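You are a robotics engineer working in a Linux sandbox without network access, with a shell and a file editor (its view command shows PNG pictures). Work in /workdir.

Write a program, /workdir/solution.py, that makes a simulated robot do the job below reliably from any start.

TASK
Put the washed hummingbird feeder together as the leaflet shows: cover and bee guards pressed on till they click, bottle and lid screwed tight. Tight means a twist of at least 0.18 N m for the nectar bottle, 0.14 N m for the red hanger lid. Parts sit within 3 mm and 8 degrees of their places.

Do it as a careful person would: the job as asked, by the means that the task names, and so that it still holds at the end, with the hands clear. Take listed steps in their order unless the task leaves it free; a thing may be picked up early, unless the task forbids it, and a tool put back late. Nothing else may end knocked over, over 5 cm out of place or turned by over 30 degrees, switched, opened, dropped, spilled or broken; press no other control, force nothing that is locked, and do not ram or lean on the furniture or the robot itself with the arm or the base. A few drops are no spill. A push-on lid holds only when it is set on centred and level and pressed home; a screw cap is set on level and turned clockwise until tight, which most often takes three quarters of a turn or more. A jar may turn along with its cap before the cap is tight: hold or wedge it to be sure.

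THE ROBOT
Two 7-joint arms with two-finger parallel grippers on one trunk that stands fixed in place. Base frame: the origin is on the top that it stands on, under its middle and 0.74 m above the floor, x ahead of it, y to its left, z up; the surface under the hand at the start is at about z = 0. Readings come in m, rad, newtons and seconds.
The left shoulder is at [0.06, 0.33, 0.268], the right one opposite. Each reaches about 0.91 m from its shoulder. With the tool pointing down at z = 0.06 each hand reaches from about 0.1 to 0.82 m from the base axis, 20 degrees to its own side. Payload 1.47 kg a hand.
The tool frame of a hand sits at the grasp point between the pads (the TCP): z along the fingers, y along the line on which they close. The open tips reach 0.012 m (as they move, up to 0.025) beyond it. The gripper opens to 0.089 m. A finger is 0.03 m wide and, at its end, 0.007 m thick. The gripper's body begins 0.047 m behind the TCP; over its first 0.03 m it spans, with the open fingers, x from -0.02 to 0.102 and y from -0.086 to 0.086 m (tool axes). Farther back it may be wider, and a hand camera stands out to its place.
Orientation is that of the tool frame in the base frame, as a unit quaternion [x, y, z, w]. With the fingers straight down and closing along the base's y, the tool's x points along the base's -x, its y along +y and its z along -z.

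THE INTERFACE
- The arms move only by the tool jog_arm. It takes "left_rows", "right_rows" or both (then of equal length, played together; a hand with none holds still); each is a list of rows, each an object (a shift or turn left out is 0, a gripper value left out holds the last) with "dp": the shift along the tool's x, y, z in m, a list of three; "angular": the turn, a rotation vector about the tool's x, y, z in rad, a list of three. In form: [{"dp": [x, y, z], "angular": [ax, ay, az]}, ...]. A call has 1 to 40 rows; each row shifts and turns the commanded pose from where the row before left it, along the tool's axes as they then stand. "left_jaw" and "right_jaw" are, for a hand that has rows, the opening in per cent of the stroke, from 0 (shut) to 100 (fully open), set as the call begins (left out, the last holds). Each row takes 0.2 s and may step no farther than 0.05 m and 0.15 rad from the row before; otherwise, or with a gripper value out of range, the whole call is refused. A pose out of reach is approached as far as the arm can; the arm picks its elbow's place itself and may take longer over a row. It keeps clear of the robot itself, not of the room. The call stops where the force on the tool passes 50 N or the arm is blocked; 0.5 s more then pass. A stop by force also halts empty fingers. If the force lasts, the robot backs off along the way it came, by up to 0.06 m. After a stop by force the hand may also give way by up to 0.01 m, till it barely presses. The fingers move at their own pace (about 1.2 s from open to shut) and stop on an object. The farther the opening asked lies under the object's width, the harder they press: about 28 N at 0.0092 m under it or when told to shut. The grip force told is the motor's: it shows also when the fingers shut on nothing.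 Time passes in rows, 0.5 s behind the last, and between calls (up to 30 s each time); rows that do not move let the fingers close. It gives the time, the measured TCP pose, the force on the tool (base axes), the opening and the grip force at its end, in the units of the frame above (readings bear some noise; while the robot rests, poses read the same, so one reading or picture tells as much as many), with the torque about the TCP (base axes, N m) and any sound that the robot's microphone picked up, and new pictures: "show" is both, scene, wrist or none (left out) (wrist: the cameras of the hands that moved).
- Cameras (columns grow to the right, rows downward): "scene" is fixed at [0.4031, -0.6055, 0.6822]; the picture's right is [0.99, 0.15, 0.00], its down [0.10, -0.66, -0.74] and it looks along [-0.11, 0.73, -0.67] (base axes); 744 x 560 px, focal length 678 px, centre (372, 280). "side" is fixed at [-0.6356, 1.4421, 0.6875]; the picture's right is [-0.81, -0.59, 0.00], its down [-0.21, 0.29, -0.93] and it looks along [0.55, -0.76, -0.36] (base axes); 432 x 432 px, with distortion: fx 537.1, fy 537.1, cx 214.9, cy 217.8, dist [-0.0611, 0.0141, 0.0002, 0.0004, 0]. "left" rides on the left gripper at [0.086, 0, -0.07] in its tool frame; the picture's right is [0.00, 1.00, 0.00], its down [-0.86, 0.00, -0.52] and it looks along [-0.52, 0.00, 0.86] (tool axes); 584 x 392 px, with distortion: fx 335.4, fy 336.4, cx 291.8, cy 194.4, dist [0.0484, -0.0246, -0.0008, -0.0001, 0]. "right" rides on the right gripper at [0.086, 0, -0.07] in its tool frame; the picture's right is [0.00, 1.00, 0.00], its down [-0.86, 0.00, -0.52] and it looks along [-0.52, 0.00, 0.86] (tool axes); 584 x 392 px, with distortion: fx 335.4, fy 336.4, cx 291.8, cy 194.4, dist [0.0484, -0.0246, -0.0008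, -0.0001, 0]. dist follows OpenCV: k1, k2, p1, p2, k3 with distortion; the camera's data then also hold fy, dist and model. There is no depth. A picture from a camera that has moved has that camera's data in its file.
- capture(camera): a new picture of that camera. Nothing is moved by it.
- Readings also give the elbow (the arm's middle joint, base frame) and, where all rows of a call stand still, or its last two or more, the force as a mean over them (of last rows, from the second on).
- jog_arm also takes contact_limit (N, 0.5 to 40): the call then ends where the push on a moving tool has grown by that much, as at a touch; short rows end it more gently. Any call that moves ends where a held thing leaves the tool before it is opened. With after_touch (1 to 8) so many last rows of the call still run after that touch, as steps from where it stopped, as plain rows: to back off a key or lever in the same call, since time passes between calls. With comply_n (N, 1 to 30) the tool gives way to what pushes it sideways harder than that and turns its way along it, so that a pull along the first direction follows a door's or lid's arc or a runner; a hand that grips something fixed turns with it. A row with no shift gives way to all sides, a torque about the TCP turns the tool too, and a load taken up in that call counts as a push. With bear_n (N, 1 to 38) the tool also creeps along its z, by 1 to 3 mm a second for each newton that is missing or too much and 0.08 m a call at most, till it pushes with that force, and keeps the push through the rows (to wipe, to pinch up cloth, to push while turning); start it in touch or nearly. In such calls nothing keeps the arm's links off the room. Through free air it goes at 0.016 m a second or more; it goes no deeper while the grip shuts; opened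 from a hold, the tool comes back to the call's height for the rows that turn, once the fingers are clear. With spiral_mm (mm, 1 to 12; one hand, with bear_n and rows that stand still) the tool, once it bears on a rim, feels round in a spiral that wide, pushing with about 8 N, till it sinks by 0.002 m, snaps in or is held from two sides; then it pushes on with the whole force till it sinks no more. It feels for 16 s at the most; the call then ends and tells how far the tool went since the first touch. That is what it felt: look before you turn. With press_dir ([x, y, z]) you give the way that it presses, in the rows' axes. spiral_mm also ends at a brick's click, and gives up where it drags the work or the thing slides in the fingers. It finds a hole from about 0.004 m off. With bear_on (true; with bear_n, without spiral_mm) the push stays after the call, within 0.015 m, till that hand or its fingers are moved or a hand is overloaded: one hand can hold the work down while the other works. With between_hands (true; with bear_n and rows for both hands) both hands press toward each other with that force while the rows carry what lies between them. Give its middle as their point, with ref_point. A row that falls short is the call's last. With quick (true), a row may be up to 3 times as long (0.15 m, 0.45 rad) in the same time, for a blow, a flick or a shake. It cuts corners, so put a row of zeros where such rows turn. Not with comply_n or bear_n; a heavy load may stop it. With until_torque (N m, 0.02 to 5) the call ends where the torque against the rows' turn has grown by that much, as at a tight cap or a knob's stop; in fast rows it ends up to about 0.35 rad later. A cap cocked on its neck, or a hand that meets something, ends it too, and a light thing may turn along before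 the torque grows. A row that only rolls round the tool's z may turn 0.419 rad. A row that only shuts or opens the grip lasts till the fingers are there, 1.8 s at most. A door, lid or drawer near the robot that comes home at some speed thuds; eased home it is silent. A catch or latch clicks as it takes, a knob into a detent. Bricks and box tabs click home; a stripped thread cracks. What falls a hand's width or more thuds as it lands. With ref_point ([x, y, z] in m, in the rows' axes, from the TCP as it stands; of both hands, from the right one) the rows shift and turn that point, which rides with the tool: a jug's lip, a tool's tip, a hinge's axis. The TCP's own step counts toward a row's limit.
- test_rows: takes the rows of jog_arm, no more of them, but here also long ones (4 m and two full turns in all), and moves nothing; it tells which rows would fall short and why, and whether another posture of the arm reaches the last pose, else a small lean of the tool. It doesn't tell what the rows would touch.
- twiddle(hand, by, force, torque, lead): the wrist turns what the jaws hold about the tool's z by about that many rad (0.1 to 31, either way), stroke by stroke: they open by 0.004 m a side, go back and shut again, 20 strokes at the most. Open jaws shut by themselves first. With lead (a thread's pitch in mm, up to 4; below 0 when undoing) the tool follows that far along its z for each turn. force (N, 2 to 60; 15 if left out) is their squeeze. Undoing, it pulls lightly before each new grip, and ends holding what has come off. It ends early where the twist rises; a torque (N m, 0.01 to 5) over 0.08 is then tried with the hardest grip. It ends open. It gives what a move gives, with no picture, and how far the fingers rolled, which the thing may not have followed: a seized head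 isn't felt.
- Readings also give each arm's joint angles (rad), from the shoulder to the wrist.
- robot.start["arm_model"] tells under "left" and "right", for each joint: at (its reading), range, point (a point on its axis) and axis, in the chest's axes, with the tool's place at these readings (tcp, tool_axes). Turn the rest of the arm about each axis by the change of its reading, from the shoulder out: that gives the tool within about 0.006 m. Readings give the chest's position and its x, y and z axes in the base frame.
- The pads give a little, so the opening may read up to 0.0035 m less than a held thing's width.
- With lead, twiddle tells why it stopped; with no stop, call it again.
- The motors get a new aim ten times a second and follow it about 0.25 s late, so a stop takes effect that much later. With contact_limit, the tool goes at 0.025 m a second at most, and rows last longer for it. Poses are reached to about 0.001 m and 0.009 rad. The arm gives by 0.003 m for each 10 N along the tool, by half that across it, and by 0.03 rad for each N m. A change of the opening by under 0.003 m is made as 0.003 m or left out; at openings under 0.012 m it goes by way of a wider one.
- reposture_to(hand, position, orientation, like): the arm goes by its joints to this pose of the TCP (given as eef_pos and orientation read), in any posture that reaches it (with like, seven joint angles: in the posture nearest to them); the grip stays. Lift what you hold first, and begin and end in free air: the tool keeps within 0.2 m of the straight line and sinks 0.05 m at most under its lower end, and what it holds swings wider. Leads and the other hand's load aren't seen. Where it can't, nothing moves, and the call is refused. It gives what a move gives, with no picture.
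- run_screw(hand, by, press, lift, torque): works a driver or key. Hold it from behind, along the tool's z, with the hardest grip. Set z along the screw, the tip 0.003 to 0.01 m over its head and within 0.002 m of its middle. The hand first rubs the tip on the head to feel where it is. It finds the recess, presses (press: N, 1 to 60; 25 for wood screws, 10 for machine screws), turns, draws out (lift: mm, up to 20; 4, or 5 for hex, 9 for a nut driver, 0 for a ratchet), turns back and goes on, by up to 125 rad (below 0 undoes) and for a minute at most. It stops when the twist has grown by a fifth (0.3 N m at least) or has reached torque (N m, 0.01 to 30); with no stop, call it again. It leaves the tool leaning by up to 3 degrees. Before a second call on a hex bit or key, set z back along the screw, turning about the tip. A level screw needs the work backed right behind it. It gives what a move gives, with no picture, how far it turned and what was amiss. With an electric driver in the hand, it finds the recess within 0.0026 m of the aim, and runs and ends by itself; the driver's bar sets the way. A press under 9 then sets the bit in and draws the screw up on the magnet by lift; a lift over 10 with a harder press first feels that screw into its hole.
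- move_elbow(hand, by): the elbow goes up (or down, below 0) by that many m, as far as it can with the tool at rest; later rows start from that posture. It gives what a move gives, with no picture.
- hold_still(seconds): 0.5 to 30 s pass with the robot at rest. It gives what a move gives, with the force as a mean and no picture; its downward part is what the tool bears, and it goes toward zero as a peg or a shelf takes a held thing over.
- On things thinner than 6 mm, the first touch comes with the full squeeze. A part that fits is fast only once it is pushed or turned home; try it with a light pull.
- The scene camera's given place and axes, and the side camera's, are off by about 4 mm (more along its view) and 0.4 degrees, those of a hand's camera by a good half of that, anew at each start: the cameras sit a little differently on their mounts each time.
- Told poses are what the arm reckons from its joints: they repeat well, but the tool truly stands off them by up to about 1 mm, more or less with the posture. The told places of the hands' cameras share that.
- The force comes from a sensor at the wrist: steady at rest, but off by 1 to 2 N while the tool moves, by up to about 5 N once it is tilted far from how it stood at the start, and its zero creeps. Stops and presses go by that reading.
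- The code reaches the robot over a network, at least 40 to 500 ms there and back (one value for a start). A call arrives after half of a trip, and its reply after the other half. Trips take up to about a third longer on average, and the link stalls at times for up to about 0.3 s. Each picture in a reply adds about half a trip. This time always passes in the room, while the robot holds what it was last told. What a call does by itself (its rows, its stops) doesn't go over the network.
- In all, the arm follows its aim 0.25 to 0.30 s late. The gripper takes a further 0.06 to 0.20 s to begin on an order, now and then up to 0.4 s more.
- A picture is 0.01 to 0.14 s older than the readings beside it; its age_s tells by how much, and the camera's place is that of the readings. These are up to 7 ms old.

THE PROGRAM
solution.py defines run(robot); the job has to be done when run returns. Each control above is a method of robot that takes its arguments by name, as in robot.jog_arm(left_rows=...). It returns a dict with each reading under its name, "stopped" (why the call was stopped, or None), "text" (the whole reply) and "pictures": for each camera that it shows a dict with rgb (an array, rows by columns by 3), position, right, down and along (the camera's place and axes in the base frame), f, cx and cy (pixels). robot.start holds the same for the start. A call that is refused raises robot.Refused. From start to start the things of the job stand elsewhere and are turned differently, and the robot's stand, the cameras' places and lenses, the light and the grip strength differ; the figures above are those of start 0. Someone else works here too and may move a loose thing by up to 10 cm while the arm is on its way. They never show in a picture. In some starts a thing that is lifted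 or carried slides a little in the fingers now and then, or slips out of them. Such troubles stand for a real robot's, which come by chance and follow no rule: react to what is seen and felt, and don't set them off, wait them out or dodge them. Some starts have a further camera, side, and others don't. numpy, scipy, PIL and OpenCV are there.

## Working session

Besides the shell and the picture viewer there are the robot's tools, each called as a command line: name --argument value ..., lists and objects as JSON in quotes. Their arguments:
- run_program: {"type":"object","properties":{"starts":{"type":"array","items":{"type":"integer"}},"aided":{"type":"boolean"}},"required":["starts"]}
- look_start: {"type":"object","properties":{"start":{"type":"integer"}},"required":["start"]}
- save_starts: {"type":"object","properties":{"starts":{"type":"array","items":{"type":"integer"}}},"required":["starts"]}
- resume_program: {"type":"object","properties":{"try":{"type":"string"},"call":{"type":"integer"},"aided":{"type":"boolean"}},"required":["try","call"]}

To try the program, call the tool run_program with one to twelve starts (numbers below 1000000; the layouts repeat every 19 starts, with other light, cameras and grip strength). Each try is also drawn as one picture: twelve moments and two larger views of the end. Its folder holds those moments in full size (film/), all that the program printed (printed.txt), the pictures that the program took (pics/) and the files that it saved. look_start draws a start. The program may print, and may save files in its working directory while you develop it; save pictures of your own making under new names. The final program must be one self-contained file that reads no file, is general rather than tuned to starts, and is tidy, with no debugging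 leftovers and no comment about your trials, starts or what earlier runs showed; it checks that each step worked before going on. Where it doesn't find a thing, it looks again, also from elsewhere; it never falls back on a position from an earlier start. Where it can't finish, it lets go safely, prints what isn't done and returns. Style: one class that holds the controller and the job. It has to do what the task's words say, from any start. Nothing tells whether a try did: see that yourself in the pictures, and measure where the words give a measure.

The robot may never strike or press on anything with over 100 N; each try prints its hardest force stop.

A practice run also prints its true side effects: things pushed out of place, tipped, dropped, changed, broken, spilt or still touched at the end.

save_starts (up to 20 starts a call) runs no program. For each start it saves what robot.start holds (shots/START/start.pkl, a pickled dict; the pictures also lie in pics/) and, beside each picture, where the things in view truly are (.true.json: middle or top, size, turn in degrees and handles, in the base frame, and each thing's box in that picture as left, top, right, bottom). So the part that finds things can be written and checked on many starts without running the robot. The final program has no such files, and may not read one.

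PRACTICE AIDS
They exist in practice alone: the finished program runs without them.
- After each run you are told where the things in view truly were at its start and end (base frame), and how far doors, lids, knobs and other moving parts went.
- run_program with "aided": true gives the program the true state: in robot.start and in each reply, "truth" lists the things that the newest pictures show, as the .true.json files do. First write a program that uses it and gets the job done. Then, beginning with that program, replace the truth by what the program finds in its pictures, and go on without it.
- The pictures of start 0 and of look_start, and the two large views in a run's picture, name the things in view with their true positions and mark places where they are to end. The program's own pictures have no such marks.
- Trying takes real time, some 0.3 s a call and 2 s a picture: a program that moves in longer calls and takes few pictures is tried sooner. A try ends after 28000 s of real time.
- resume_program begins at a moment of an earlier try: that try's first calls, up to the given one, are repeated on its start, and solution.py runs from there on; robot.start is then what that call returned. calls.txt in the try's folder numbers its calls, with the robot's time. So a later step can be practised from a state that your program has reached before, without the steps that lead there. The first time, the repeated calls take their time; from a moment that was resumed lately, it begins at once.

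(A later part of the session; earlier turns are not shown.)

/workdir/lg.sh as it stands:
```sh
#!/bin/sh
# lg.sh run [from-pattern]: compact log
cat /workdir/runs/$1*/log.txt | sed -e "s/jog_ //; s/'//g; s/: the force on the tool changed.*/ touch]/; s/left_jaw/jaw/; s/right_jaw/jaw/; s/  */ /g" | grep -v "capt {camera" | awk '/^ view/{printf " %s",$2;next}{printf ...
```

run_program --starts '[10,12,13,16,18,101,102,103,104,109]' --aided true

```text
start 10: the program ran to its end; ended at 840 s after 424 calls; force stops 0; side effects: none; picture: runs/025_start10/film.png
truly, at the start (base frame, m): nectar basin middle [0.351, 0.26, 0.015], turned -92.0 degrees; green perch ring middle [0.272, 0.451, 0.006], turned -166.0 degrees; white feeder flower middle [0.427, 0.614, 0.006], turned -41.0 degrees; white feeder flower middle [0.552, 0.498, 0.006], turned 70.0 degrees; white feeder flower middle [0.514, 0.048, 0.006], turned 27.0 degrees; white feeder flower middle [0.491, 0.606, 0.006], turned 170.0 degrees; black seal ring middle [0.453, 0.225, 0.003], turned 8.0 degrees; red basin cover middle [0.195, 0.116, 0.016], turned 81.0 degrees; yellow bee guard middle [0.477, 0.323, 0.007], turned 104.0 degrees; yellow bee guard middle [0.556, 0.205, 0.007], turned -136.0 degrees; yellow bee guard middle [0.346, 0.078, 0.007], turned -76.0 degrees; yellow bee guard middle [0.299, -0.122, 0.007], turned 71.0 degrees; nectar bottle middle [0.494, -0.066, 0.028], turned 122.0 degrees; red hanger lid middle [0.382, 0.141, 0.018], turned 110.0 degrees; leaflet middle [0.718, 0.233, 0.133], turned -86.0 degrees
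truly, at the end (base frame, m): nectar basin middle [0.283, -0.029, 0.015], turned -90.0 degrees; green perch ring middle [0.284, -0.029, 0.01], turned -162.0 degrees; white feeder flower middle [0.264, -0.065, 0.04], turned -118.0 degrees; white feeder flower middle [0.247, -0.01, 0.04], turned 152.0 degrees; white feeder flower middle [0.302, 0.007, 0.04], turned -10.0 degrees; white feeder flower middle [0.318, -0.049, 0.04], turned -100.0 degrees; black seal ring middle [0.281, -0.031, 0.047], turned -67.0 degrees; red basin cover middle [0.283, -0.029, 0.038], turned 107.0 degrees; yellow bee guard middle [0.319, -0.048, 0.053], turned 17.0 degrees; yellow bee guard middle [0.263, -0.065, 0.053], turned -55.0 degrees; yellow bee guard middle [0.302, 0.007, 0.053], turned -90.0 degrees; yellow bee guard middle [0.247, -0.01, 0.053], turned -15.0 degrees; nectar bottle middle [0.494, -0.066, 0.028], turned 122.0 degrees; red hanger lid middle [0.382, 0.141, 0.018], turned 110.0 degrees; leaflet middle [0.718, 0.233, 0.133], turned -86.0 degrees
Setback in placing flower 2 of 4: the flower has slid in the fingers
Setback in placing guard 3 of 4: the guard has slid in the fingers
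Setback in placing guard 3 of 4: the guard has slid in the fingers
Setback in placing seal 1 of 1: the seal slipped out of the left hand
Setback in placing seal 1 of 1: the seal is no longer where it was
Setback in placing seal 1 of 1: the seal does not show where it was
Setback in placing seal 1 of 1: the seal does not show where it was
Not done: placing seal 1 of 1, placing bottle 1 of 1, screwing the bottle tight, placing lid 1 of 1, screwing the lid tight

start 12: the program ran to its end; ended at 2367 s after 1263 calls; force stops 0; side effects: none; picture: runs/025_start12/film.png
truly, at the start (base frame, m): nectar basin middle [0.387, 0.323, 0.015], turned -172.0 degrees; green perch ring middle [0.14, 0.492, 0.006], turned 78.0 degrees; white feeder flower middle [0.439, 0.517, 0.006], turned 22.0 degrees; white feeder flower middle [0.394, 0.575, 0.006], turned 121.0 degrees; white feeder flower middle [0.46, 0.462, 0.006], turned -167.0 degrees; white feeder flower middle [0.338, 0.208, 0.006], turned -151.0 degrees; black seal ring middle [0.082, -0.046, 0.003], turned 142.0 degrees; red basin cover middle [0.272, 0.074, 0.016], turned -105.0 degrees; yellow bee guard middle [0.29, 0.305, 0.007], turned 122.0 degrees; yellow bee guard middle [0.204, 0.235, 0.007], turned 59.0 degrees; yellow bee guard middle [0.487, 0.287, 0.007], turned -120.0 degrees; yellow bee guard middle [0.45, 0.05, 0.007], turned 177.0 degrees; nectar bottle middle [0.463, -0.065, 0.028], turned -135.0 degrees; red hanger lid middle [0.218, -0.173, 0.018], turned -148.0 degrees; leaflet middle [0.653, 0.289, 0.133], turned -97.0 degrees
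truly, at the end (base frame, m): nectar basin middle [0.431, 0.367, 0.015], turned -163.0 degrees; green perch ring middle [0.431, 0.368, 0.01], turned 84.0 degrees; white feeder flower middle [0.405, 0.399, 0.04], turned -51.0 degrees; white feeder flower middle [0.456, 0.335, 0.04], turned -160.0 degrees; white feeder flower middle [0.462, 0.393, 0.04], turned -176.0 degrees; white feeder flower middle [0.399, 0.341, 0.04], turned 147.0 degrees; black seal ring middle [0.431, 0.367, 0.037], turned 101.0 degrees; red basin cover middle [0.431, 0.367, 0.038], turned -96.0 degrees; yellow bee guard middle [0.405, 0.399, 0.053], turned 41.0 degrees; yellow bee guard middle [0.399, 0.341, 0.053], turned 3.0 degrees; yellow bee guard middle [0.463, 0.393, 0.053], turned -40.0 degrees; yellow bee guard middle [0.456, 0.335, 0.053], turned -101.0 degrees; nectar bottle middle [0.431, 0.367, 0.096], turned 24.0 degrees; red hanger lid middle [0.32, 0.54, 0.018], turned -56.0 degrees; leaflet middle [0.669, -1.2, 0.133], turned -90.0 degrees; leaflet middle [0.653, 0.289, 0.133], turned -97.0 degrees
Setback in placing lid 1 of 1: the feeder is not to be seen
Setback in placing lid 1 of 1: the feeder is not to be seen
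Setback in placing lid 1 of 1: the feeder is not to be seen
Setback in placing lid 1 of 1: the feeder is not to be seen
Not done: placing lid 1 of 1, screwing the lid tight

start 13: the program ran to its end; ended at 3048 s after 1347 calls; force stops 0; side effects: none; picture: runs/025_start13/film.png
truly, at the start (base frame, m): nectar basin middle [0.477, 0.044, 0.015], turned -93.0 degrees; green perch ring middle [0.221, -0.13, 0.006], turned -144.0 degrees; white feeder flower middle [0.104, 0.157, 0.006], turned -171.0 degrees; white feeder flower middle [0.229, 0.138, 0.006], turned -63.0 degrees; white feeder flower middle [0.404, -0.07, 0.006], turned 38.0 degrees; white feeder flower middle [0.21, 0.214, 0.006], turned -180.0 degrees; black seal ring middle [0.751, -0.011, 0.003], turned -76.0 degrees; red basin cover middle [0.637, 0.002, 0.016], turned 11.0 degrees; yellow bee guard middle [0.835, 0.117, 0.007], turned 45.0 degrees; yellow bee guard middle [0.515, -0.157, 0.007], turned -18.0 degrees; yellow bee guard middle [0.836, 0.016, 0.007], turned -130.0 degrees; yellow bee guard middle [0.693, 0.141, 0.007], turned -61.0 degrees; nectar bottle middle [0.559, -0.218, 0.028], turned -5.0 degrees; red hanger lid middle [0.699, -0.19, 0.018], turned -34.0 degrees; leaflet middle [0.519, 0.335, 0.133], turned -4.0 degrees
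truly, at the end (base frame, m): nectar basin middle [0.5, 0.059, 0.015], turned -94.0 degrees; green perch ring middle [0.501, 0.058, 0.01], turned -144.0 degrees; white feeder flower middle [0.491, 0.019, 0.04], turned 113.0 degrees; white feeder flower middle [0.509, 0.099, 0.04], turned -138.0 degrees; white feeder flower middle [0.54, 0.05, 0.04], turned 96.0 degrees; white feeder flower middle [0.46, 0.067, 0.04], turned 96.0 degrees; black seal ring middle [0.5, 0.058, 0.037], turned -73.0 degrees; red basin cover middle [0.5, 0.059, 0.038], turned 33.0 degrees; yellow bee guard middle [0.492, 0.019, 0.053], turned -47.0 degrees; yellow bee guard middle [0.54, 0.05, 0.053], turned 61.0 degrees; yellow bee guard middle [0.46, 0.067, 0.053], turned -115.0 degrees; yellow bee guard middle [0.509, 0.099, 0.053], turned -140.0 degrees; nectar bottle middle [0.5, 0.059, 0.096], turned -45.0 degrees; red hanger lid middle [0.559, -0.22, 0.018], turned -124.0 degrees; leaflet middle [0.519, 0.335, 0.133], turned -4.0 degrees
Setback in placing cover 1 of 1: the cover has moved
Setback in placing cover 1 of 1: the cover is no longer where it was
Setback in placing lid 1 of 1: the feeder is not to be seen
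Setback in placing lid 1 of 1: the feeder is not to be seen
Setback in placing lid 1 of 1: the feeder is not to be seen
Setback in placing lid 1 of 1: the feeder is not to be seen
Not done: placing lid 1 of 1, screwing the lid tight

start 16: the program ran to its end; ended at 1475 s after 716 calls; force stops 0; side effects: none; picture: runs/025_start16/film.png
truly, at the start (base frame, m): nectar basin middle [0.293, 0.364, 0.015], turned -86.0 degrees; green perch ring middle [0.264, 0.573, 0.006], turned 173.0 degrees; white feeder flower middle [0.397, 0.512, 0.006], turned 171.0 degrees; white feeder flower middle [0.43, 0.456, 0.006], turned -96.0 degrees; white feeder flower middle [0.402, 0.213, 0.006], turned -16.0 degrees; white feeder flower middle [0.516, 0.251, 0.006], turned 70.0 degrees; black seal ring middle [0.151, 0.025, 0.003], turned -13.0 degrees; red basin cover middle [0.195, 0.151, 0.016], turned 49.0 degrees; yellow bee guard middle [0.471, 0.273, 0.007], turned -175.0 degrees; yellow bee guard middle [0.439, -0.009, 0.007], turned -179.0 degrees; yellow bee guard middle [0.415, 0.141, 0.007], turned 65.0 degrees; yellow bee guard middle [0.33, 0.041, 0.007], turned 158.0 degrees; nectar bottle middle [0.413, -0.09, 0.028], turned 18.0 degrees; red hanger lid middle [0.479, 0.103, 0.018], turned -110.0 degrees; leaflet middle [0.683, 0.305, 0.133], turned -90.0 degrees
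truly, at the end (base frame, m): nectar basin middle [0.409, 0.338, 0.015], turned -89.0 degrees; green perch ring middle [0.409, 0.338, 0.01], turned 167.0 degrees; white feeder flower middle [0.431, 0.303, 0.04], turned -131.0 degrees; white feeder flower middle [0.388, 0.373, 0.04], turned -22.0 degrees; white feeder flower middle [0.444, 0.359, 0.04], turned 69.0 degrees; white feeder flower middle [0.374, 0.316, 0.04], turned 139.0 degrees; black seal ring middle [0.409, 0.337, 0.037], turned 4.0 degrees; red basin cover middle [0.409, 0.338, 0.038], turned 76.0 degrees; yellow bee guard middle [0.444, 0.359, 0.053], turned -115.0 degrees; yellow bee guard middle [0.43, 0.303, 0.053], turned -99.0 degrees; yellow bee guard middle [0.388, 0.373, 0.053], turned -25.0 degrees; yellow bee guard middle [0.374, 0.317, 0.053], turned 63.0 degrees; nectar bottle middle [0.409, 0.338, 0.096], turned -11.0 degrees; red hanger lid middle [0.3, 0.561, 0.018], turned -3.0 degrees; leaflet middle [0.683, 0.305, 0.133], turned -90.0 degrees
Setback in placing flower 3 of 4: the flower has slid in the fingers
Setback in placing flower 4 of 4: the flower has slid in the fingers
Setback in placing lid 1 of 1: the lid has slid in the fingers
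Setback in placing lid 1 of 1: the lid slipped out of the left hand
Setback in placing lid 1 of 1: the lid does not get lined up with its place
Setback in placing lid 1 of 1: the lid does not get lined up with its place
Not done: placing lid 1 of 1, screwing the lid tight

start 18: the program ran to its end; ended at 1134 s after 527 calls; force stops 0; side effects: none; picture: runs/025_start18/film.png
truly, at the start (base frame, m): nectar basin middle [0.287, 0.285, 0.015], turned -115.0 degrees; green perch ring middle [0.509, 0.361, 0.006], turned -124.0 degrees; white feeder flower middle [0.337, -0.013, 0.006], turned 19.0 degrees; white feeder flower middle [0.252, 0.042, 0.006], turned 19.0 degrees; white feeder flower middle [0.541, 0.088, 0.006], turned 141.0 degrees; white feeder flower middle [0.512, -0.073, 0.006], turned -86.0 degrees; black seal ring middle [0.336, -0.137, 0.003], turned 178.0 degrees; red basin cover middle [0.235, -0.162, 0.016], turned -1.0 degrees; yellow bee guard middle [0.455, 0.206, 0.007], turned 49.0 degrees; yellow bee guard middle [0.367, -0.322, 0.007], turned -80.0 degrees; yellow bee guard middle [0.465, -0.082, 0.007], turned 9.0 degrees; yellow bee guard middle [0.084, -0.245, 0.007], turned -125.0 degrees; nectar bottle middle [0.45, -0.206, 0.028], turned 10.0 degrees; red hanger lid middle [0.468, -0.346, 0.018], turned -109.0 degrees; leaflet middle [0.719, 0.0, 0.133], turned -90.0 degrees
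truly, at the end (base frame, m): nectar basin middle [0.33, 0.201, 0.015], turned -113.0 degrees; green perch ring middle [0.33, 0.202, 0.01], turned -127.0 degrees; white feeder flower middle [0.322, 0.242, 0.04], turned 102.0 degrees; white feeder flower middle [0.37, 0.21, 0.04], turned -24.0 degrees; white feeder flower middle [0.291, 0.193, 0.04], turned -132.0 degrees; white feeder flower middle [0.339, 0.161, 0.04], turned -6.0 degrees; black seal ring middle [0.336, -0.137, 0.003], turned 178.0 degrees; red basin cover middle [0.33, 0.201, 0.038], turned -33.0 degrees; yellow bee guard middle [0.37, 0.21, 0.053], turned -41.0 degrees; yellow bee guard middle [0.29, 0.193, 0.053], turned -67.0 degrees; yellow bee guard middle [0.322, 0.241, 0.053], turned -81.0 degrees; nectar bottle middle [0.45, -0.206, 0.028], turned 10.0 degrees; red hanger lid middle [0.468, -0.346, 0.018], turned -109.0 degrees
Setback in placing flower 1 of 4: the flower has slid in the fingers
Setback in placing guard 3 of 4: the guard is out of reach
Setback in placing guard 4 of 4: the guard is out of reach
Setback in placing guard 4 of 4: the guard is out of reach
Setback in placing guard 4 of 4: the guard is out of reach
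Setback in placing guard 4 of 4: the guard is out of reach
Not done: placing guard 4 of 4, placing seal 1 of 1, placing bottle 1 of 1, screwing the bottle tight, placing lid 1 of 1, screwing the lid tight

start 101: the program ran to its end; ended at 1324 s after 657 calls; force stops 0; side effects: none; picture: runs/025_start101/film.png
truly, at the start (base frame, m): nectar basin middle [0.451, -0.034, 0.015], turned -156.0 degrees; green perch ring middle [0.187, -0.122, 0.006], turned -85.0 degrees; white feeder flower middle [0.207, 0.168, 0.006], turned 86.0 degrees; white feeder flower middle [0.321, 0.092, 0.006], turned 152.0 degrees; white feeder flower middle [0.231, 0.04, 0.006], turned -23.0 degrees; white feeder flower middle [0.434, 0.22, 0.006], turned -106.0 degrees; black seal ring middle [0.812, -0.108, 0.003], turned -50.0 degrees; red basin cover middle [0.705, 0.154, 0.016], turned 125.0 degrees; yellow bee guard middle [0.486, 0.161, 0.007], turned -124.0 degrees; yellow bee guard middle [0.436, 0.123, 0.007], turned 158.0 degrees; yellow bee guard middle [0.862, -0.001, 0.007], turned 171.0 degrees; yellow bee guard middle [0.732, 0.026, 0.007], turned 129.0 degrees; nectar bottle middle [0.621, -0.066, 0.028], turned -10.0 degrees; red hanger lid middle [0.611, -0.245, 0.018], turned 167.0 degrees; leaflet middle [0.505, 0.374, 0.133], turned 0.0 degrees
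truly, at the end (base frame, m): nectar basin middle [0.479, -0.036, 0.015], turned -159.0 degrees; green perch ring middle [0.478, -0.036, 0.01], turned -87.0 degrees; white feeder flower middle [0.45, -0.066, 0.04], turned 8.0 degrees; white feeder flower middle [0.508, -0.065, 0.04], turned -154.0 degrees; white feeder flower middle [0.508, -0.008, 0.04], turned 46.0 degrees; white feeder flower middle [0.45, -0.008, 0.04], turned 171.0 degrees; black seal ring middle [0.479, -0.036, 0.037], turned -45.0 degrees; red basin cover middle [0.479, -0.036, 0.038], turned 90.0 degrees; yellow bee guard middle [0.508, -0.007, 0.053], turned 154.0 degrees; yellow bee guard middle [0.508, -0.065, 0.053], turned 123.0 degrees; yellow bee guard middle [0.45, -0.065, 0.053], turned 71.0 degrees; yellow bee guard middle [0.45, -0.007, 0.053], turned 143.0 degrees; nectar bottle middle [0.479, -0.036, 0.096], turned -49.0 degrees; red hanger lid middle [0.479, -0.036, 0.166], turned 23.0 degrees; leaflet middle [0.505, 0.374, 0.133], turned 0.0 degrees
Setback in placing flower 2 of 4: the flower has slid in the fingers
Setback in placing flower 4 of 4: the flower has moved
Setback in placing flower 4 of 4: the flower is no longer where it was
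Setback in placing flower 4 of 4: the flower has slid in the fingers
Setback in placing lid 1 of 1: the feeder is not to be seen
Setback in placing lid 1 of 1: the lid does not sit in its place
Setback in placing lid 1 of 1: the lid is no longer where it was
Setback in placing lid 1 of 1: the lid is no longer where it was
Not done: placing lid 1 of 1, screwing the lid tight

start 102: the program ran to its end; ended at 2180 s after 1056 calls; force stops 0; side effects: none; picture: runs/025_start102/film.png
truly, at the start (base frame, m): nectar basin middle [0.295, -0.093, 0.015], turned 129.0 degrees; green perch ring middle [0.22, 0.143, 0.006], turned -158.0 degrees; white feeder flower middle [0.509, 0.096, 0.006], turned -161.0 degrees; white feeder flower middle [0.434, 0.15, 0.006], turned 137.0 degrees; white feeder flower middle [0.55, -0.008, 0.006], turned -43.0 degrees; white feeder flower middle [0.225, -0.221, 0.006], turned 93.0 degrees; black seal ring middle [0.325, -0.543, 0.003], turned 83.0 degrees; red basin cover middle [0.469, -0.253, 0.016], turned -81.0 degrees; yellow bee guard middle [0.543, -0.359, 0.007], turned 38.0 degrees; yellow bee guard middle [0.316, -0.214, 0.007], turned -11.0 degrees; yellow bee guard middle [0.57, -0.133, 0.007], turned -172.0 degrees; yellow bee guard middle [0.495, -0.506, 0.007], turned 161.0 degrees; nectar bottle middle [0.444, -0.043, 0.028], turned -78.0 degrees; red hanger lid middle [0.314, -0.4, 0.018], turned 116.0 degrees; leaflet middle [0.721, -0.12, 0.133], turned -86.0 degrees
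truly, at the end (base frame, m): nectar basin middle [0.088, -0.488, 0.015], turned 97.0 degrees; green perch ring middle [0.087, -0.487, 0.008], turned 3.0 degrees; white feeder flower middle [0.486, -0.595, 0.088], turned 101.0 degrees; white feeder flower middle [0.494, -0.612, 0.033], turned 59.0 degrees; white feeder flower middle [0.523, -0.563, 0.022], turned 168.0 degrees; white feeder flower middle [0.515, -0.546, 0.077], turned 23.0 degrees; black seal ring middle [0.503, -0.579, 0.054], turned 54.0 degrees; red basin cover middle [0.506, -0.58, 0.056], turned 115.0 degrees; yellow bee guard middle [0.483, -0.607, 0.03], turned 77.0 degrees; yellow bee guard middle [0.504, -0.541, 0.074], turned -162.0 degrees; yellow bee guard middle [0.512, -0.558, 0.019], turned -53.0 degrees; yellow bee guard middle [0.475, -0.59, 0.085], turned 34.0 degrees; nectar bottle middle [0.452, -0.551, 0.039], turned -157.0 degrees; red hanger lid middle [0.314, -0.4, 0.018], turned 116.0 degrees
Setback in placing bottle 1 of 1: the bottle does not go into its place
Setback in placing bottle 1 of 1: it found no way there; nothing moved
Setback in placing bottle 1 of 1: the feeder is not to be seen
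Setback in placing bottle 1 of 1: the feeder is not to be seen
Not done: placing bottle 1 of 1, screwing the bottle tight, placing lid 1 of 1, screwing the lid tight

start 103: the program ran to its end; ended at 883 s after 404 calls; force stops 0; side effects: none; picture: runs/025_start103/film.png
truly, at the start (base frame, m): nectar basin middle [0.36, 0.25, 0.015], turned -90.0 degrees; green perch ring middle [0.2, 0.485, 0.006], turned -100.0 degrees; white feeder flower middle [0.416, 0.361, 0.006], turned 168.0 degrees; white feeder flower middle [0.449, 0.552, 0.006], turned 27.0 degrees; white feeder flower middle [0.252, 0.289, 0.006], turned -174.0 degrees; white feeder flower middle [0.402, 0.473, 0.006], turned -70.0 degrees; black seal ring middle [0.297, -0.094, 0.003], turned 36.0 degrees; red basin cover middle [0.316, 0.09, 0.016], turned -119.0 degrees; yellow bee guard middle [0.473, 0.302, 0.007], turned -84.0 degrees; yellow bee guard middle [0.522, 0.034, 0.007], turned 37.0 degrees; yellow bee guard middle [0.131, 0.091, 0.007], turned 93.0 degrees; yellow bee guard middle [0.496, 0.249, 0.007], turned 145.0 degrees; nectar bottle middle [0.404, -0.112, 0.028], turned 168.0 degrees; red hanger lid middle [0.144, -0.022, 0.018], turned -30.0 degrees; leaflet middle [0.692, 0.203, 0.133], turned -92.0 degrees
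truly, at the end (base frame, m): nectar basin middle [0.383, 0.24, 0.015], turned -97.0 degrees; green perch ring middle [0.382, 0.24, 0.01], turned -105.0 degrees; white feeder flower middle [0.419, 0.26, 0.04], turned 137.0 degrees; white feeder flower middle [0.402, 0.204, 0.04], turned -61.0 degrees; white feeder flower middle [0.363, 0.276, 0.04], turned -97.0 degrees; white feeder flower middle [0.346, 0.22, 0.04], turned -7.0 degrees; black seal ring middle [0.383, 0.241, 0.037], turned -2.0 degrees; red basin cover middle [0.383, 0.24, 0.038], turned -106.0 degrees; yellow bee guard middle [0.419, 0.26, 0.053], turned -6.0 degrees; yellow bee guard middle [0.347, 0.22, 0.053], turned -47.0 degrees; yellow bee guard middle [0.403, 0.204, 0.053], turned 22.0 degrees; yellow bee guard middle [0.363, 0.276, 0.053], turned 63.0 degrees; nectar bottle middle [0.383, 0.24, 0.096], turned -85.0 degrees; red hanger lid middle [0.221, 0.563, 0.014], turned 103.0 degrees
Setback in placing flower 3 of 4: the flower has slid in the fingers
Setback in placing lid 1 of 1: the lid slipped out of the left hand
Setback in placing lid 1 of 1: the lid is no longer where it was
Setback in placing lid 1 of 1: the lid is no longer where it was
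Setback in placing lid 1 of 1: the lid is no longer where it was
Not done: placing lid 1 of 1, screwing the lid tight

start 104: the program ran to its end; ended at 1350 s after 616 calls; force stops 0; side effects: none; picture: runs/025_start104/film.png
truly, at the start (base frame, m): nectar basin middle [0.476, 0.024, 0.015], turned 8.0 degrees; green perch ring middle [0.26, -0.086, 0.006], turned -70.0 degrees; white feeder flower middle [0.333, 0.08, 0.006], turned -174.0 degrees; white feeder flower middle [0.18, 0.059, 0.006], turned -81.0 degrees; white feeder flower middle [0.269, 0.08, 0.006], turned -59.0 degrees; white feeder flower middle [0.263, 0.139, 0.006], turned 164.0 degrees; black seal ring middle [0.648, -0.083, 0.003], turned -9.0 degrees; red basin cover middle [0.509, -0.148, 0.016], turned -83.0 degrees; yellow bee guard middle [0.462, 0.162, 0.007], turned -77.0 degrees; yellow bee guard middle [0.233, 0.192, 0.007], turned -30.0 degrees; yellow bee guard middle [0.709, 0.218, 0.007], turned -179.0 degrees; yellow bee guard middle [0.823, 0.105, 0.007], turned 164.0 degrees; nectar bottle middle [0.661, -0.217, 0.028], turned -133.0 degrees; red hanger lid middle [0.651, 0.057, 0.018], turned 49.0 degrees; leaflet middle [0.474, 0.351, 0.133], turned 0.0 degrees
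truly, at the end (base frame, m): nectar basin middle [0.504, 0.03, 0.015], turned 4.0 degrees; green perch ring middle [0.504, 0.031, 0.01], turned -69.0 degrees; white feeder flower middle [0.541, 0.012, 0.04], turned -135.0 degrees; white feeder flower middle [0.486, -0.007, 0.04], turned -8.0 degrees; white feeder flower middle [0.522, 0.067, 0.04], turned -114.0 degrees; white feeder flower middle [0.467, 0.047, 0.04], turned 83.0 degrees; black seal ring middle [0.504, 0.03, 0.037], turned 5.0 degrees; red basin cover middle [0.504, 0.03, 0.038], turned -70.0 degrees; yellow bee guard middle [0.541, 0.012, 0.053], turned 8.0 degrees; yellow bee guard middle [0.467, 0.048, 0.053], turned 2.0 degrees; yellow bee guard middle [0.522, 0.067, 0.053], turned -101.0 degrees; yellow bee guard middle [0.487, -0.007, 0.053], turned -117.0 degrees; nectar bottle middle [0.504, 0.03, 0.096], turned -53.0 degrees; red hanger lid middle [0.381, 0.14, 0.018], turned 19.0 degrees; leaflet middle [0.474, 0.351, 0.133], turned 0.0 degrees
Setback in placing lid 1 of 1: the lid has slid in the fingers
Setback in placing lid 1 of 1: the lid does not get lined up with its place
Setback in placing lid 1 of 1: the lid does not get lined up with its place
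Setback in placing lid 1 of 1: the lid does not get lined up with its place
Not done: placing lid 1 of 1, screwing the lid tight

start 109: the program ran to its end; ended at 1968 s after 825 calls; force stops 0; side effects: none; picture: runs/025_start109/film.png
truly, at the start (base frame, m): nectar basin middle [0.368, 0.025, 0.015], turned 95.0 degrees; green perch ring middle [0.162, -0.103, 0.006], turned 87.0 degrees; white feeder flower middle [0.073, 0.212, 0.006], turned -167.0 degrees; white feeder flower middle [0.151, 0.042, 0.006], turned -170.0 degrees; white feeder flower middle [0.274, 0.161, 0.006], turned 135.0 degrees; white feeder flower middle [0.408, 0.205, 0.006], turned 166.0 degrees; black seal ring middle [0.764, -0.18, 0.003], turned 123.0 degrees; red basin cover middle [0.598, -0.063, 0.016], turned -53.0 degrees; yellow bee guard middle [0.228, 0.143, 0.007], turned 5.0 degrees; yellow bee guard middle [0.654, 0.105, 0.007], turned 3.0 degrees; yellow bee guard middle [0.239, 0.033, 0.007], turned -99.0 degrees; yellow bee guard middle [0.525, 0.191, 0.007], turned -33.0 degrees; nectar bottle middle [0.532, 0.088, 0.028], turned 166.0 degrees; red hanger lid middle [0.643, 0.179, 0.018], turned 2.0 degrees; leaflet middle [0.424, 0.363, 0.133], turned 1.0 degrees
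truly, at the end (base frame, m): nectar basin middle [0.391, 0.012, 0.015], turned 92.0 degrees; green perch ring middle [0.392, 0.012, 0.01], turned 86.0 degrees; white feeder flower middle [0.36, -0.014, 0.04], turned 75.0 degrees; white feeder flower middle [0.365, 0.044, 0.04], turned -122.0 degrees; white feeder flower middle [0.417, -0.02, 0.04], turned -158.0 degrees; white feeder flower middle [0.422, 0.038, 0.04], turned 75.0 degrees; black seal ring middle [0.391, 0.011, 0.037], turned 99.0 degrees; red basin cover middle [0.391, 0.012, 0.038], turned -95.0 degrees; yellow bee guard middle [0.423, 0.038, 0.053], turned 85.0 degrees; yellow bee guard middle [0.36, -0.014, 0.053], turned 61.0 degrees; yellow bee guard middle [0.418, -0.02, 0.053], turned -16.0 degrees; yellow bee guard middle [0.365, 0.043, 0.053], turned -54.0 degrees; nectar bottle middle [0.391, 0.012, 0.096], turned -179.0 degrees; red hanger lid middle [0.392, 0.012, 0.166], turned -3.0 degrees; leaflet middle [0.424, 0.363, 0.133], turned 1.0 degrees
Setback in placing flower 4 of 4: the flower has slid in the fingers
Setback in placing seal 1 of 1: the fingers did not get hold of the seal
Setback in placing lid 1 of 1: the lid does not sit in its place
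Setback in placing lid 1 of 1: no lid is to be seen
Setback in placing lid 1 of 1: no lid is to be seen
Setback in placing lid 1 of 1: no lid is to be seen
Not done: placing lid 1 of 1, screwing the lid tight
```

```bash
cd /workdir; for r in 025_start12 025_start104 025_start109; do echo "== $r"; W=150 ./lg.sh $r | sed -E 's/ F\[[^]]*\] T\[[^]]*\]//' | awk '/attach bottle/{f=1} f' | grep -E "feeder|hold lid|inhand|attach|##|NOT SEAT" | head -14 | cut -c1-130; done
```

```text
== 025_start12
 attach bottle [414.3 366.7 40. ] r[ 0. 0. 30.2] true-own [-0.3 -0.7 6. ] yaw 40.0 tilt 0
 feeder NONE cover [414.3 366.7 22. ] r[ 0. 0. 43.8] true-own [-0.3 -0.7 -0. ] yaw -91.0 tilt 0
 feeder cover [413.3 365.2 22. ] r[ 0. 0. 43.9] true-own [ 0.7 0.8 -0. ] yaw -91.0 tilt 0
 feeder NONE cover [413.3 365.2 22. ] r[ 0. 0. 43.9] true-own [17.7 1.8 -0. ] yaw -96.0 tilt 0
 inhand lid steady 0.51
 hold lid [ 218.5 -173. 70. ] r[0.3 0.1 0.2] true-own [-0.5 -1. 0. ] yaw -148.0 tilt 0
 inhand lid steady 0.44
 hold lid [412.7 365.2 186.9] r[0. 0. 0.1] true-own [ 0.3 -0.2 0.1] yaw -147.0 tilt 0
 feeder NONE cover [413.3 365.2 22. ] r[ 0. 0. 43.9] true-own [17.7 1.8 -0. ] yaw -96.0 tilt 0
## Setback in placing lid 1 of 1: the feeder is not to be seen
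 inhand lid steady 0.33
 hold lid [319.6 540.7 69.7] r[-0.1 0. 60.2] true-own [ 0.4 -0.7 -0.7] yaw -87.0 tilt 0
 inhand lid steady 0.45
 hold lid [319.9 540.3 69.9] r[ 0.6 -0.2 60.2] true-own [ 0.1 -0.3 0.1] yaw -87.0 tilt 1
== 025_start104
 attach bottle [489.3 18.2 40. ] r[ 0. 0. -30.1] true-own [2.7 1.8 6. ] yaw -40.0 tilt 0
 feeder NONE cover [489.3 18.2 22. ] r[ 0. 0. -22.3] true-own [ 2.7 1.8 -0. ] yaw -65.0 tilt 0
 feeder cover [491.3 20.2 22. ] r[ 0. 0. -20.2] true-own [ 0.7 -0.2 -0. ] yaw -65.0 tilt 0
 feeder NONE cover [491.3 20.2 22. ] r[ 0. 0. -20.2] true-own [12.7 9.8 -0. ] yaw -70.0 tilt 0
 inhand lid steady 0.39
 hold lid [650.7 57.6 70.2] r[ 0. -0.1 -0.1] true-own [-0.7 -0.6 -0.2] yaw 49.0 tilt 0
 inhand lid steady -0.31
 hold lid [491.1 20.1 187.4] r[-0.1 0.1 0. ] true-own [-1.1 -2.1 1.6] yaw 49.0 tilt 1
## Setback in placing lid 1 of 1: the lid has slid in the fingers
 inhand lid steady -0.26
 hold lid [379.9 119.8 70.1] r[-0.1 0.1 0. ] true-own [-0.9 -1.8 0.9] yaw 49.0 tilt 1
 inhand lid steady 0.51
 hold lid [379.3 118.9 71.1] r[ 0.6 -0.5 0.4] true-own [-0.3 -0.9 -0.1] yaw 49.0 tilt 1
 inhand lid steady 0.42
== 025_start109
 attach bottle [375.7 22.3 40. ] r[ -0. -0. -164.9] true-own [ 2.3 -0.3 6. ] yaw -164.0 tilt 0
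 feeder NONE cover [375.7 22.3 22. ] r[ 0. 0. -45.5] true-own [ 2.3 -0.3 -0. ] yaw -90.0 tilt 0
 feeder cover [378. 23.4 22. ] r[ 0. 0. -45.8] true-own [-0. -1.4 -0. ] yaw -90.0 tilt 0
 feeder NONE cover [378. 23.4 22. ] r[ 0. 0. -45.8] true-own [ 13. -11.4 -0. ] yaw -95.0 tilt 0
 inhand lid steady 0.41
 hold lid [643.3 178.3 70.1] r[-0. -0. -0.] true-own [-0.3 0.7 -0.1] yaw 2.0 tilt 0
 inhand lid steady 0.36
 hold lid [378.2 23.7 187.2] r[-0.1 0.1 -0. ] true-own [-0.2 0.3 -0.2] yaw 2.0 tilt 0
 feeder cover [391.7 12. 22. ] r[ 0. 0. -50.6] true-own [-0.7 -0. 0. ] yaw -95.0 tilt 0
 inhand lid steady 0.30
 hold lid [392. 12.2 187. ] r[-0.1 0.1 -0. ] true-own [-1. 0.8 -0. ] yaw -3.0 tilt 0
 feeder cover [391.7 11.5 22. ] r[ 0. 0. -50.3] true-own [-0.7 0.5 0. ] yaw -95.0 tilt 0
 attach lid [391.7 11.5 141. ] r[ 0. 0. -0.] true-own [0.3 0.5 6. ] yaw -3.0 tilt 0
 feeder cover [313.4 34.9 0. ] r[ 0. 0. -50.3] true-own [ 77.6 -22.9 22. ] yaw -95.0 tilt 0
```

```bash
cd /workdir; ls; wc -l src/*; ls runs | tail -30
```

```text
base.py
build.sh
cal3.pkl
cal8.pkl
calib1.py
cam.py
crop.py
dev.py
devlib.py
e1.py
e2.py
e3.py
e4.py
ed.py
ev.sh
feeder.py
fing.py
geo.py
holds.py
kin.py
kin.sh
lay.py
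lg.sh
meas.py
meas2.py
mont.py
off.py
p1.py
p2.py
pics
runs
shots
solution.py
src
src_021
src_022
start0
t1.py
t10.py
t11.py
t12.py
t13.py
t2.py
t3.py
t4.py
t5.py
t6.py
t7.py
t8.py
t9.py
t_det.py
t_kin.py
t_leaf.py
t_plan.py
t_sig.py
truth.py
x1.py
x2.py
x3.py
x4.py
x5.py
x6.py
x7.py
xb.py
xr.py
xt.py
  269 src/00_head.py
  100 src/10_arm.py
   86 src/15_room.py
  189 src/20_move.py
  223 src/30_see.py
  266 src/40_find.py
  243 src/50_hold.py
  312 src/60_steps.py
    2 src/90_run.py
 1690 total
021_start15
021_start2
021_start5
021_start6
021_start9
022_start10
022_start11
022_start12
022_start13
022_start15
022_start16
022_start18
022_start5
022_start6
022_start9
023_start17
023_start3
023_start5
024_start17
024_start3
025_start10
025_start101
025_start102
025_start103
025_start104
025_start109
025_start12
025_start13
025_start16
025_start18
```

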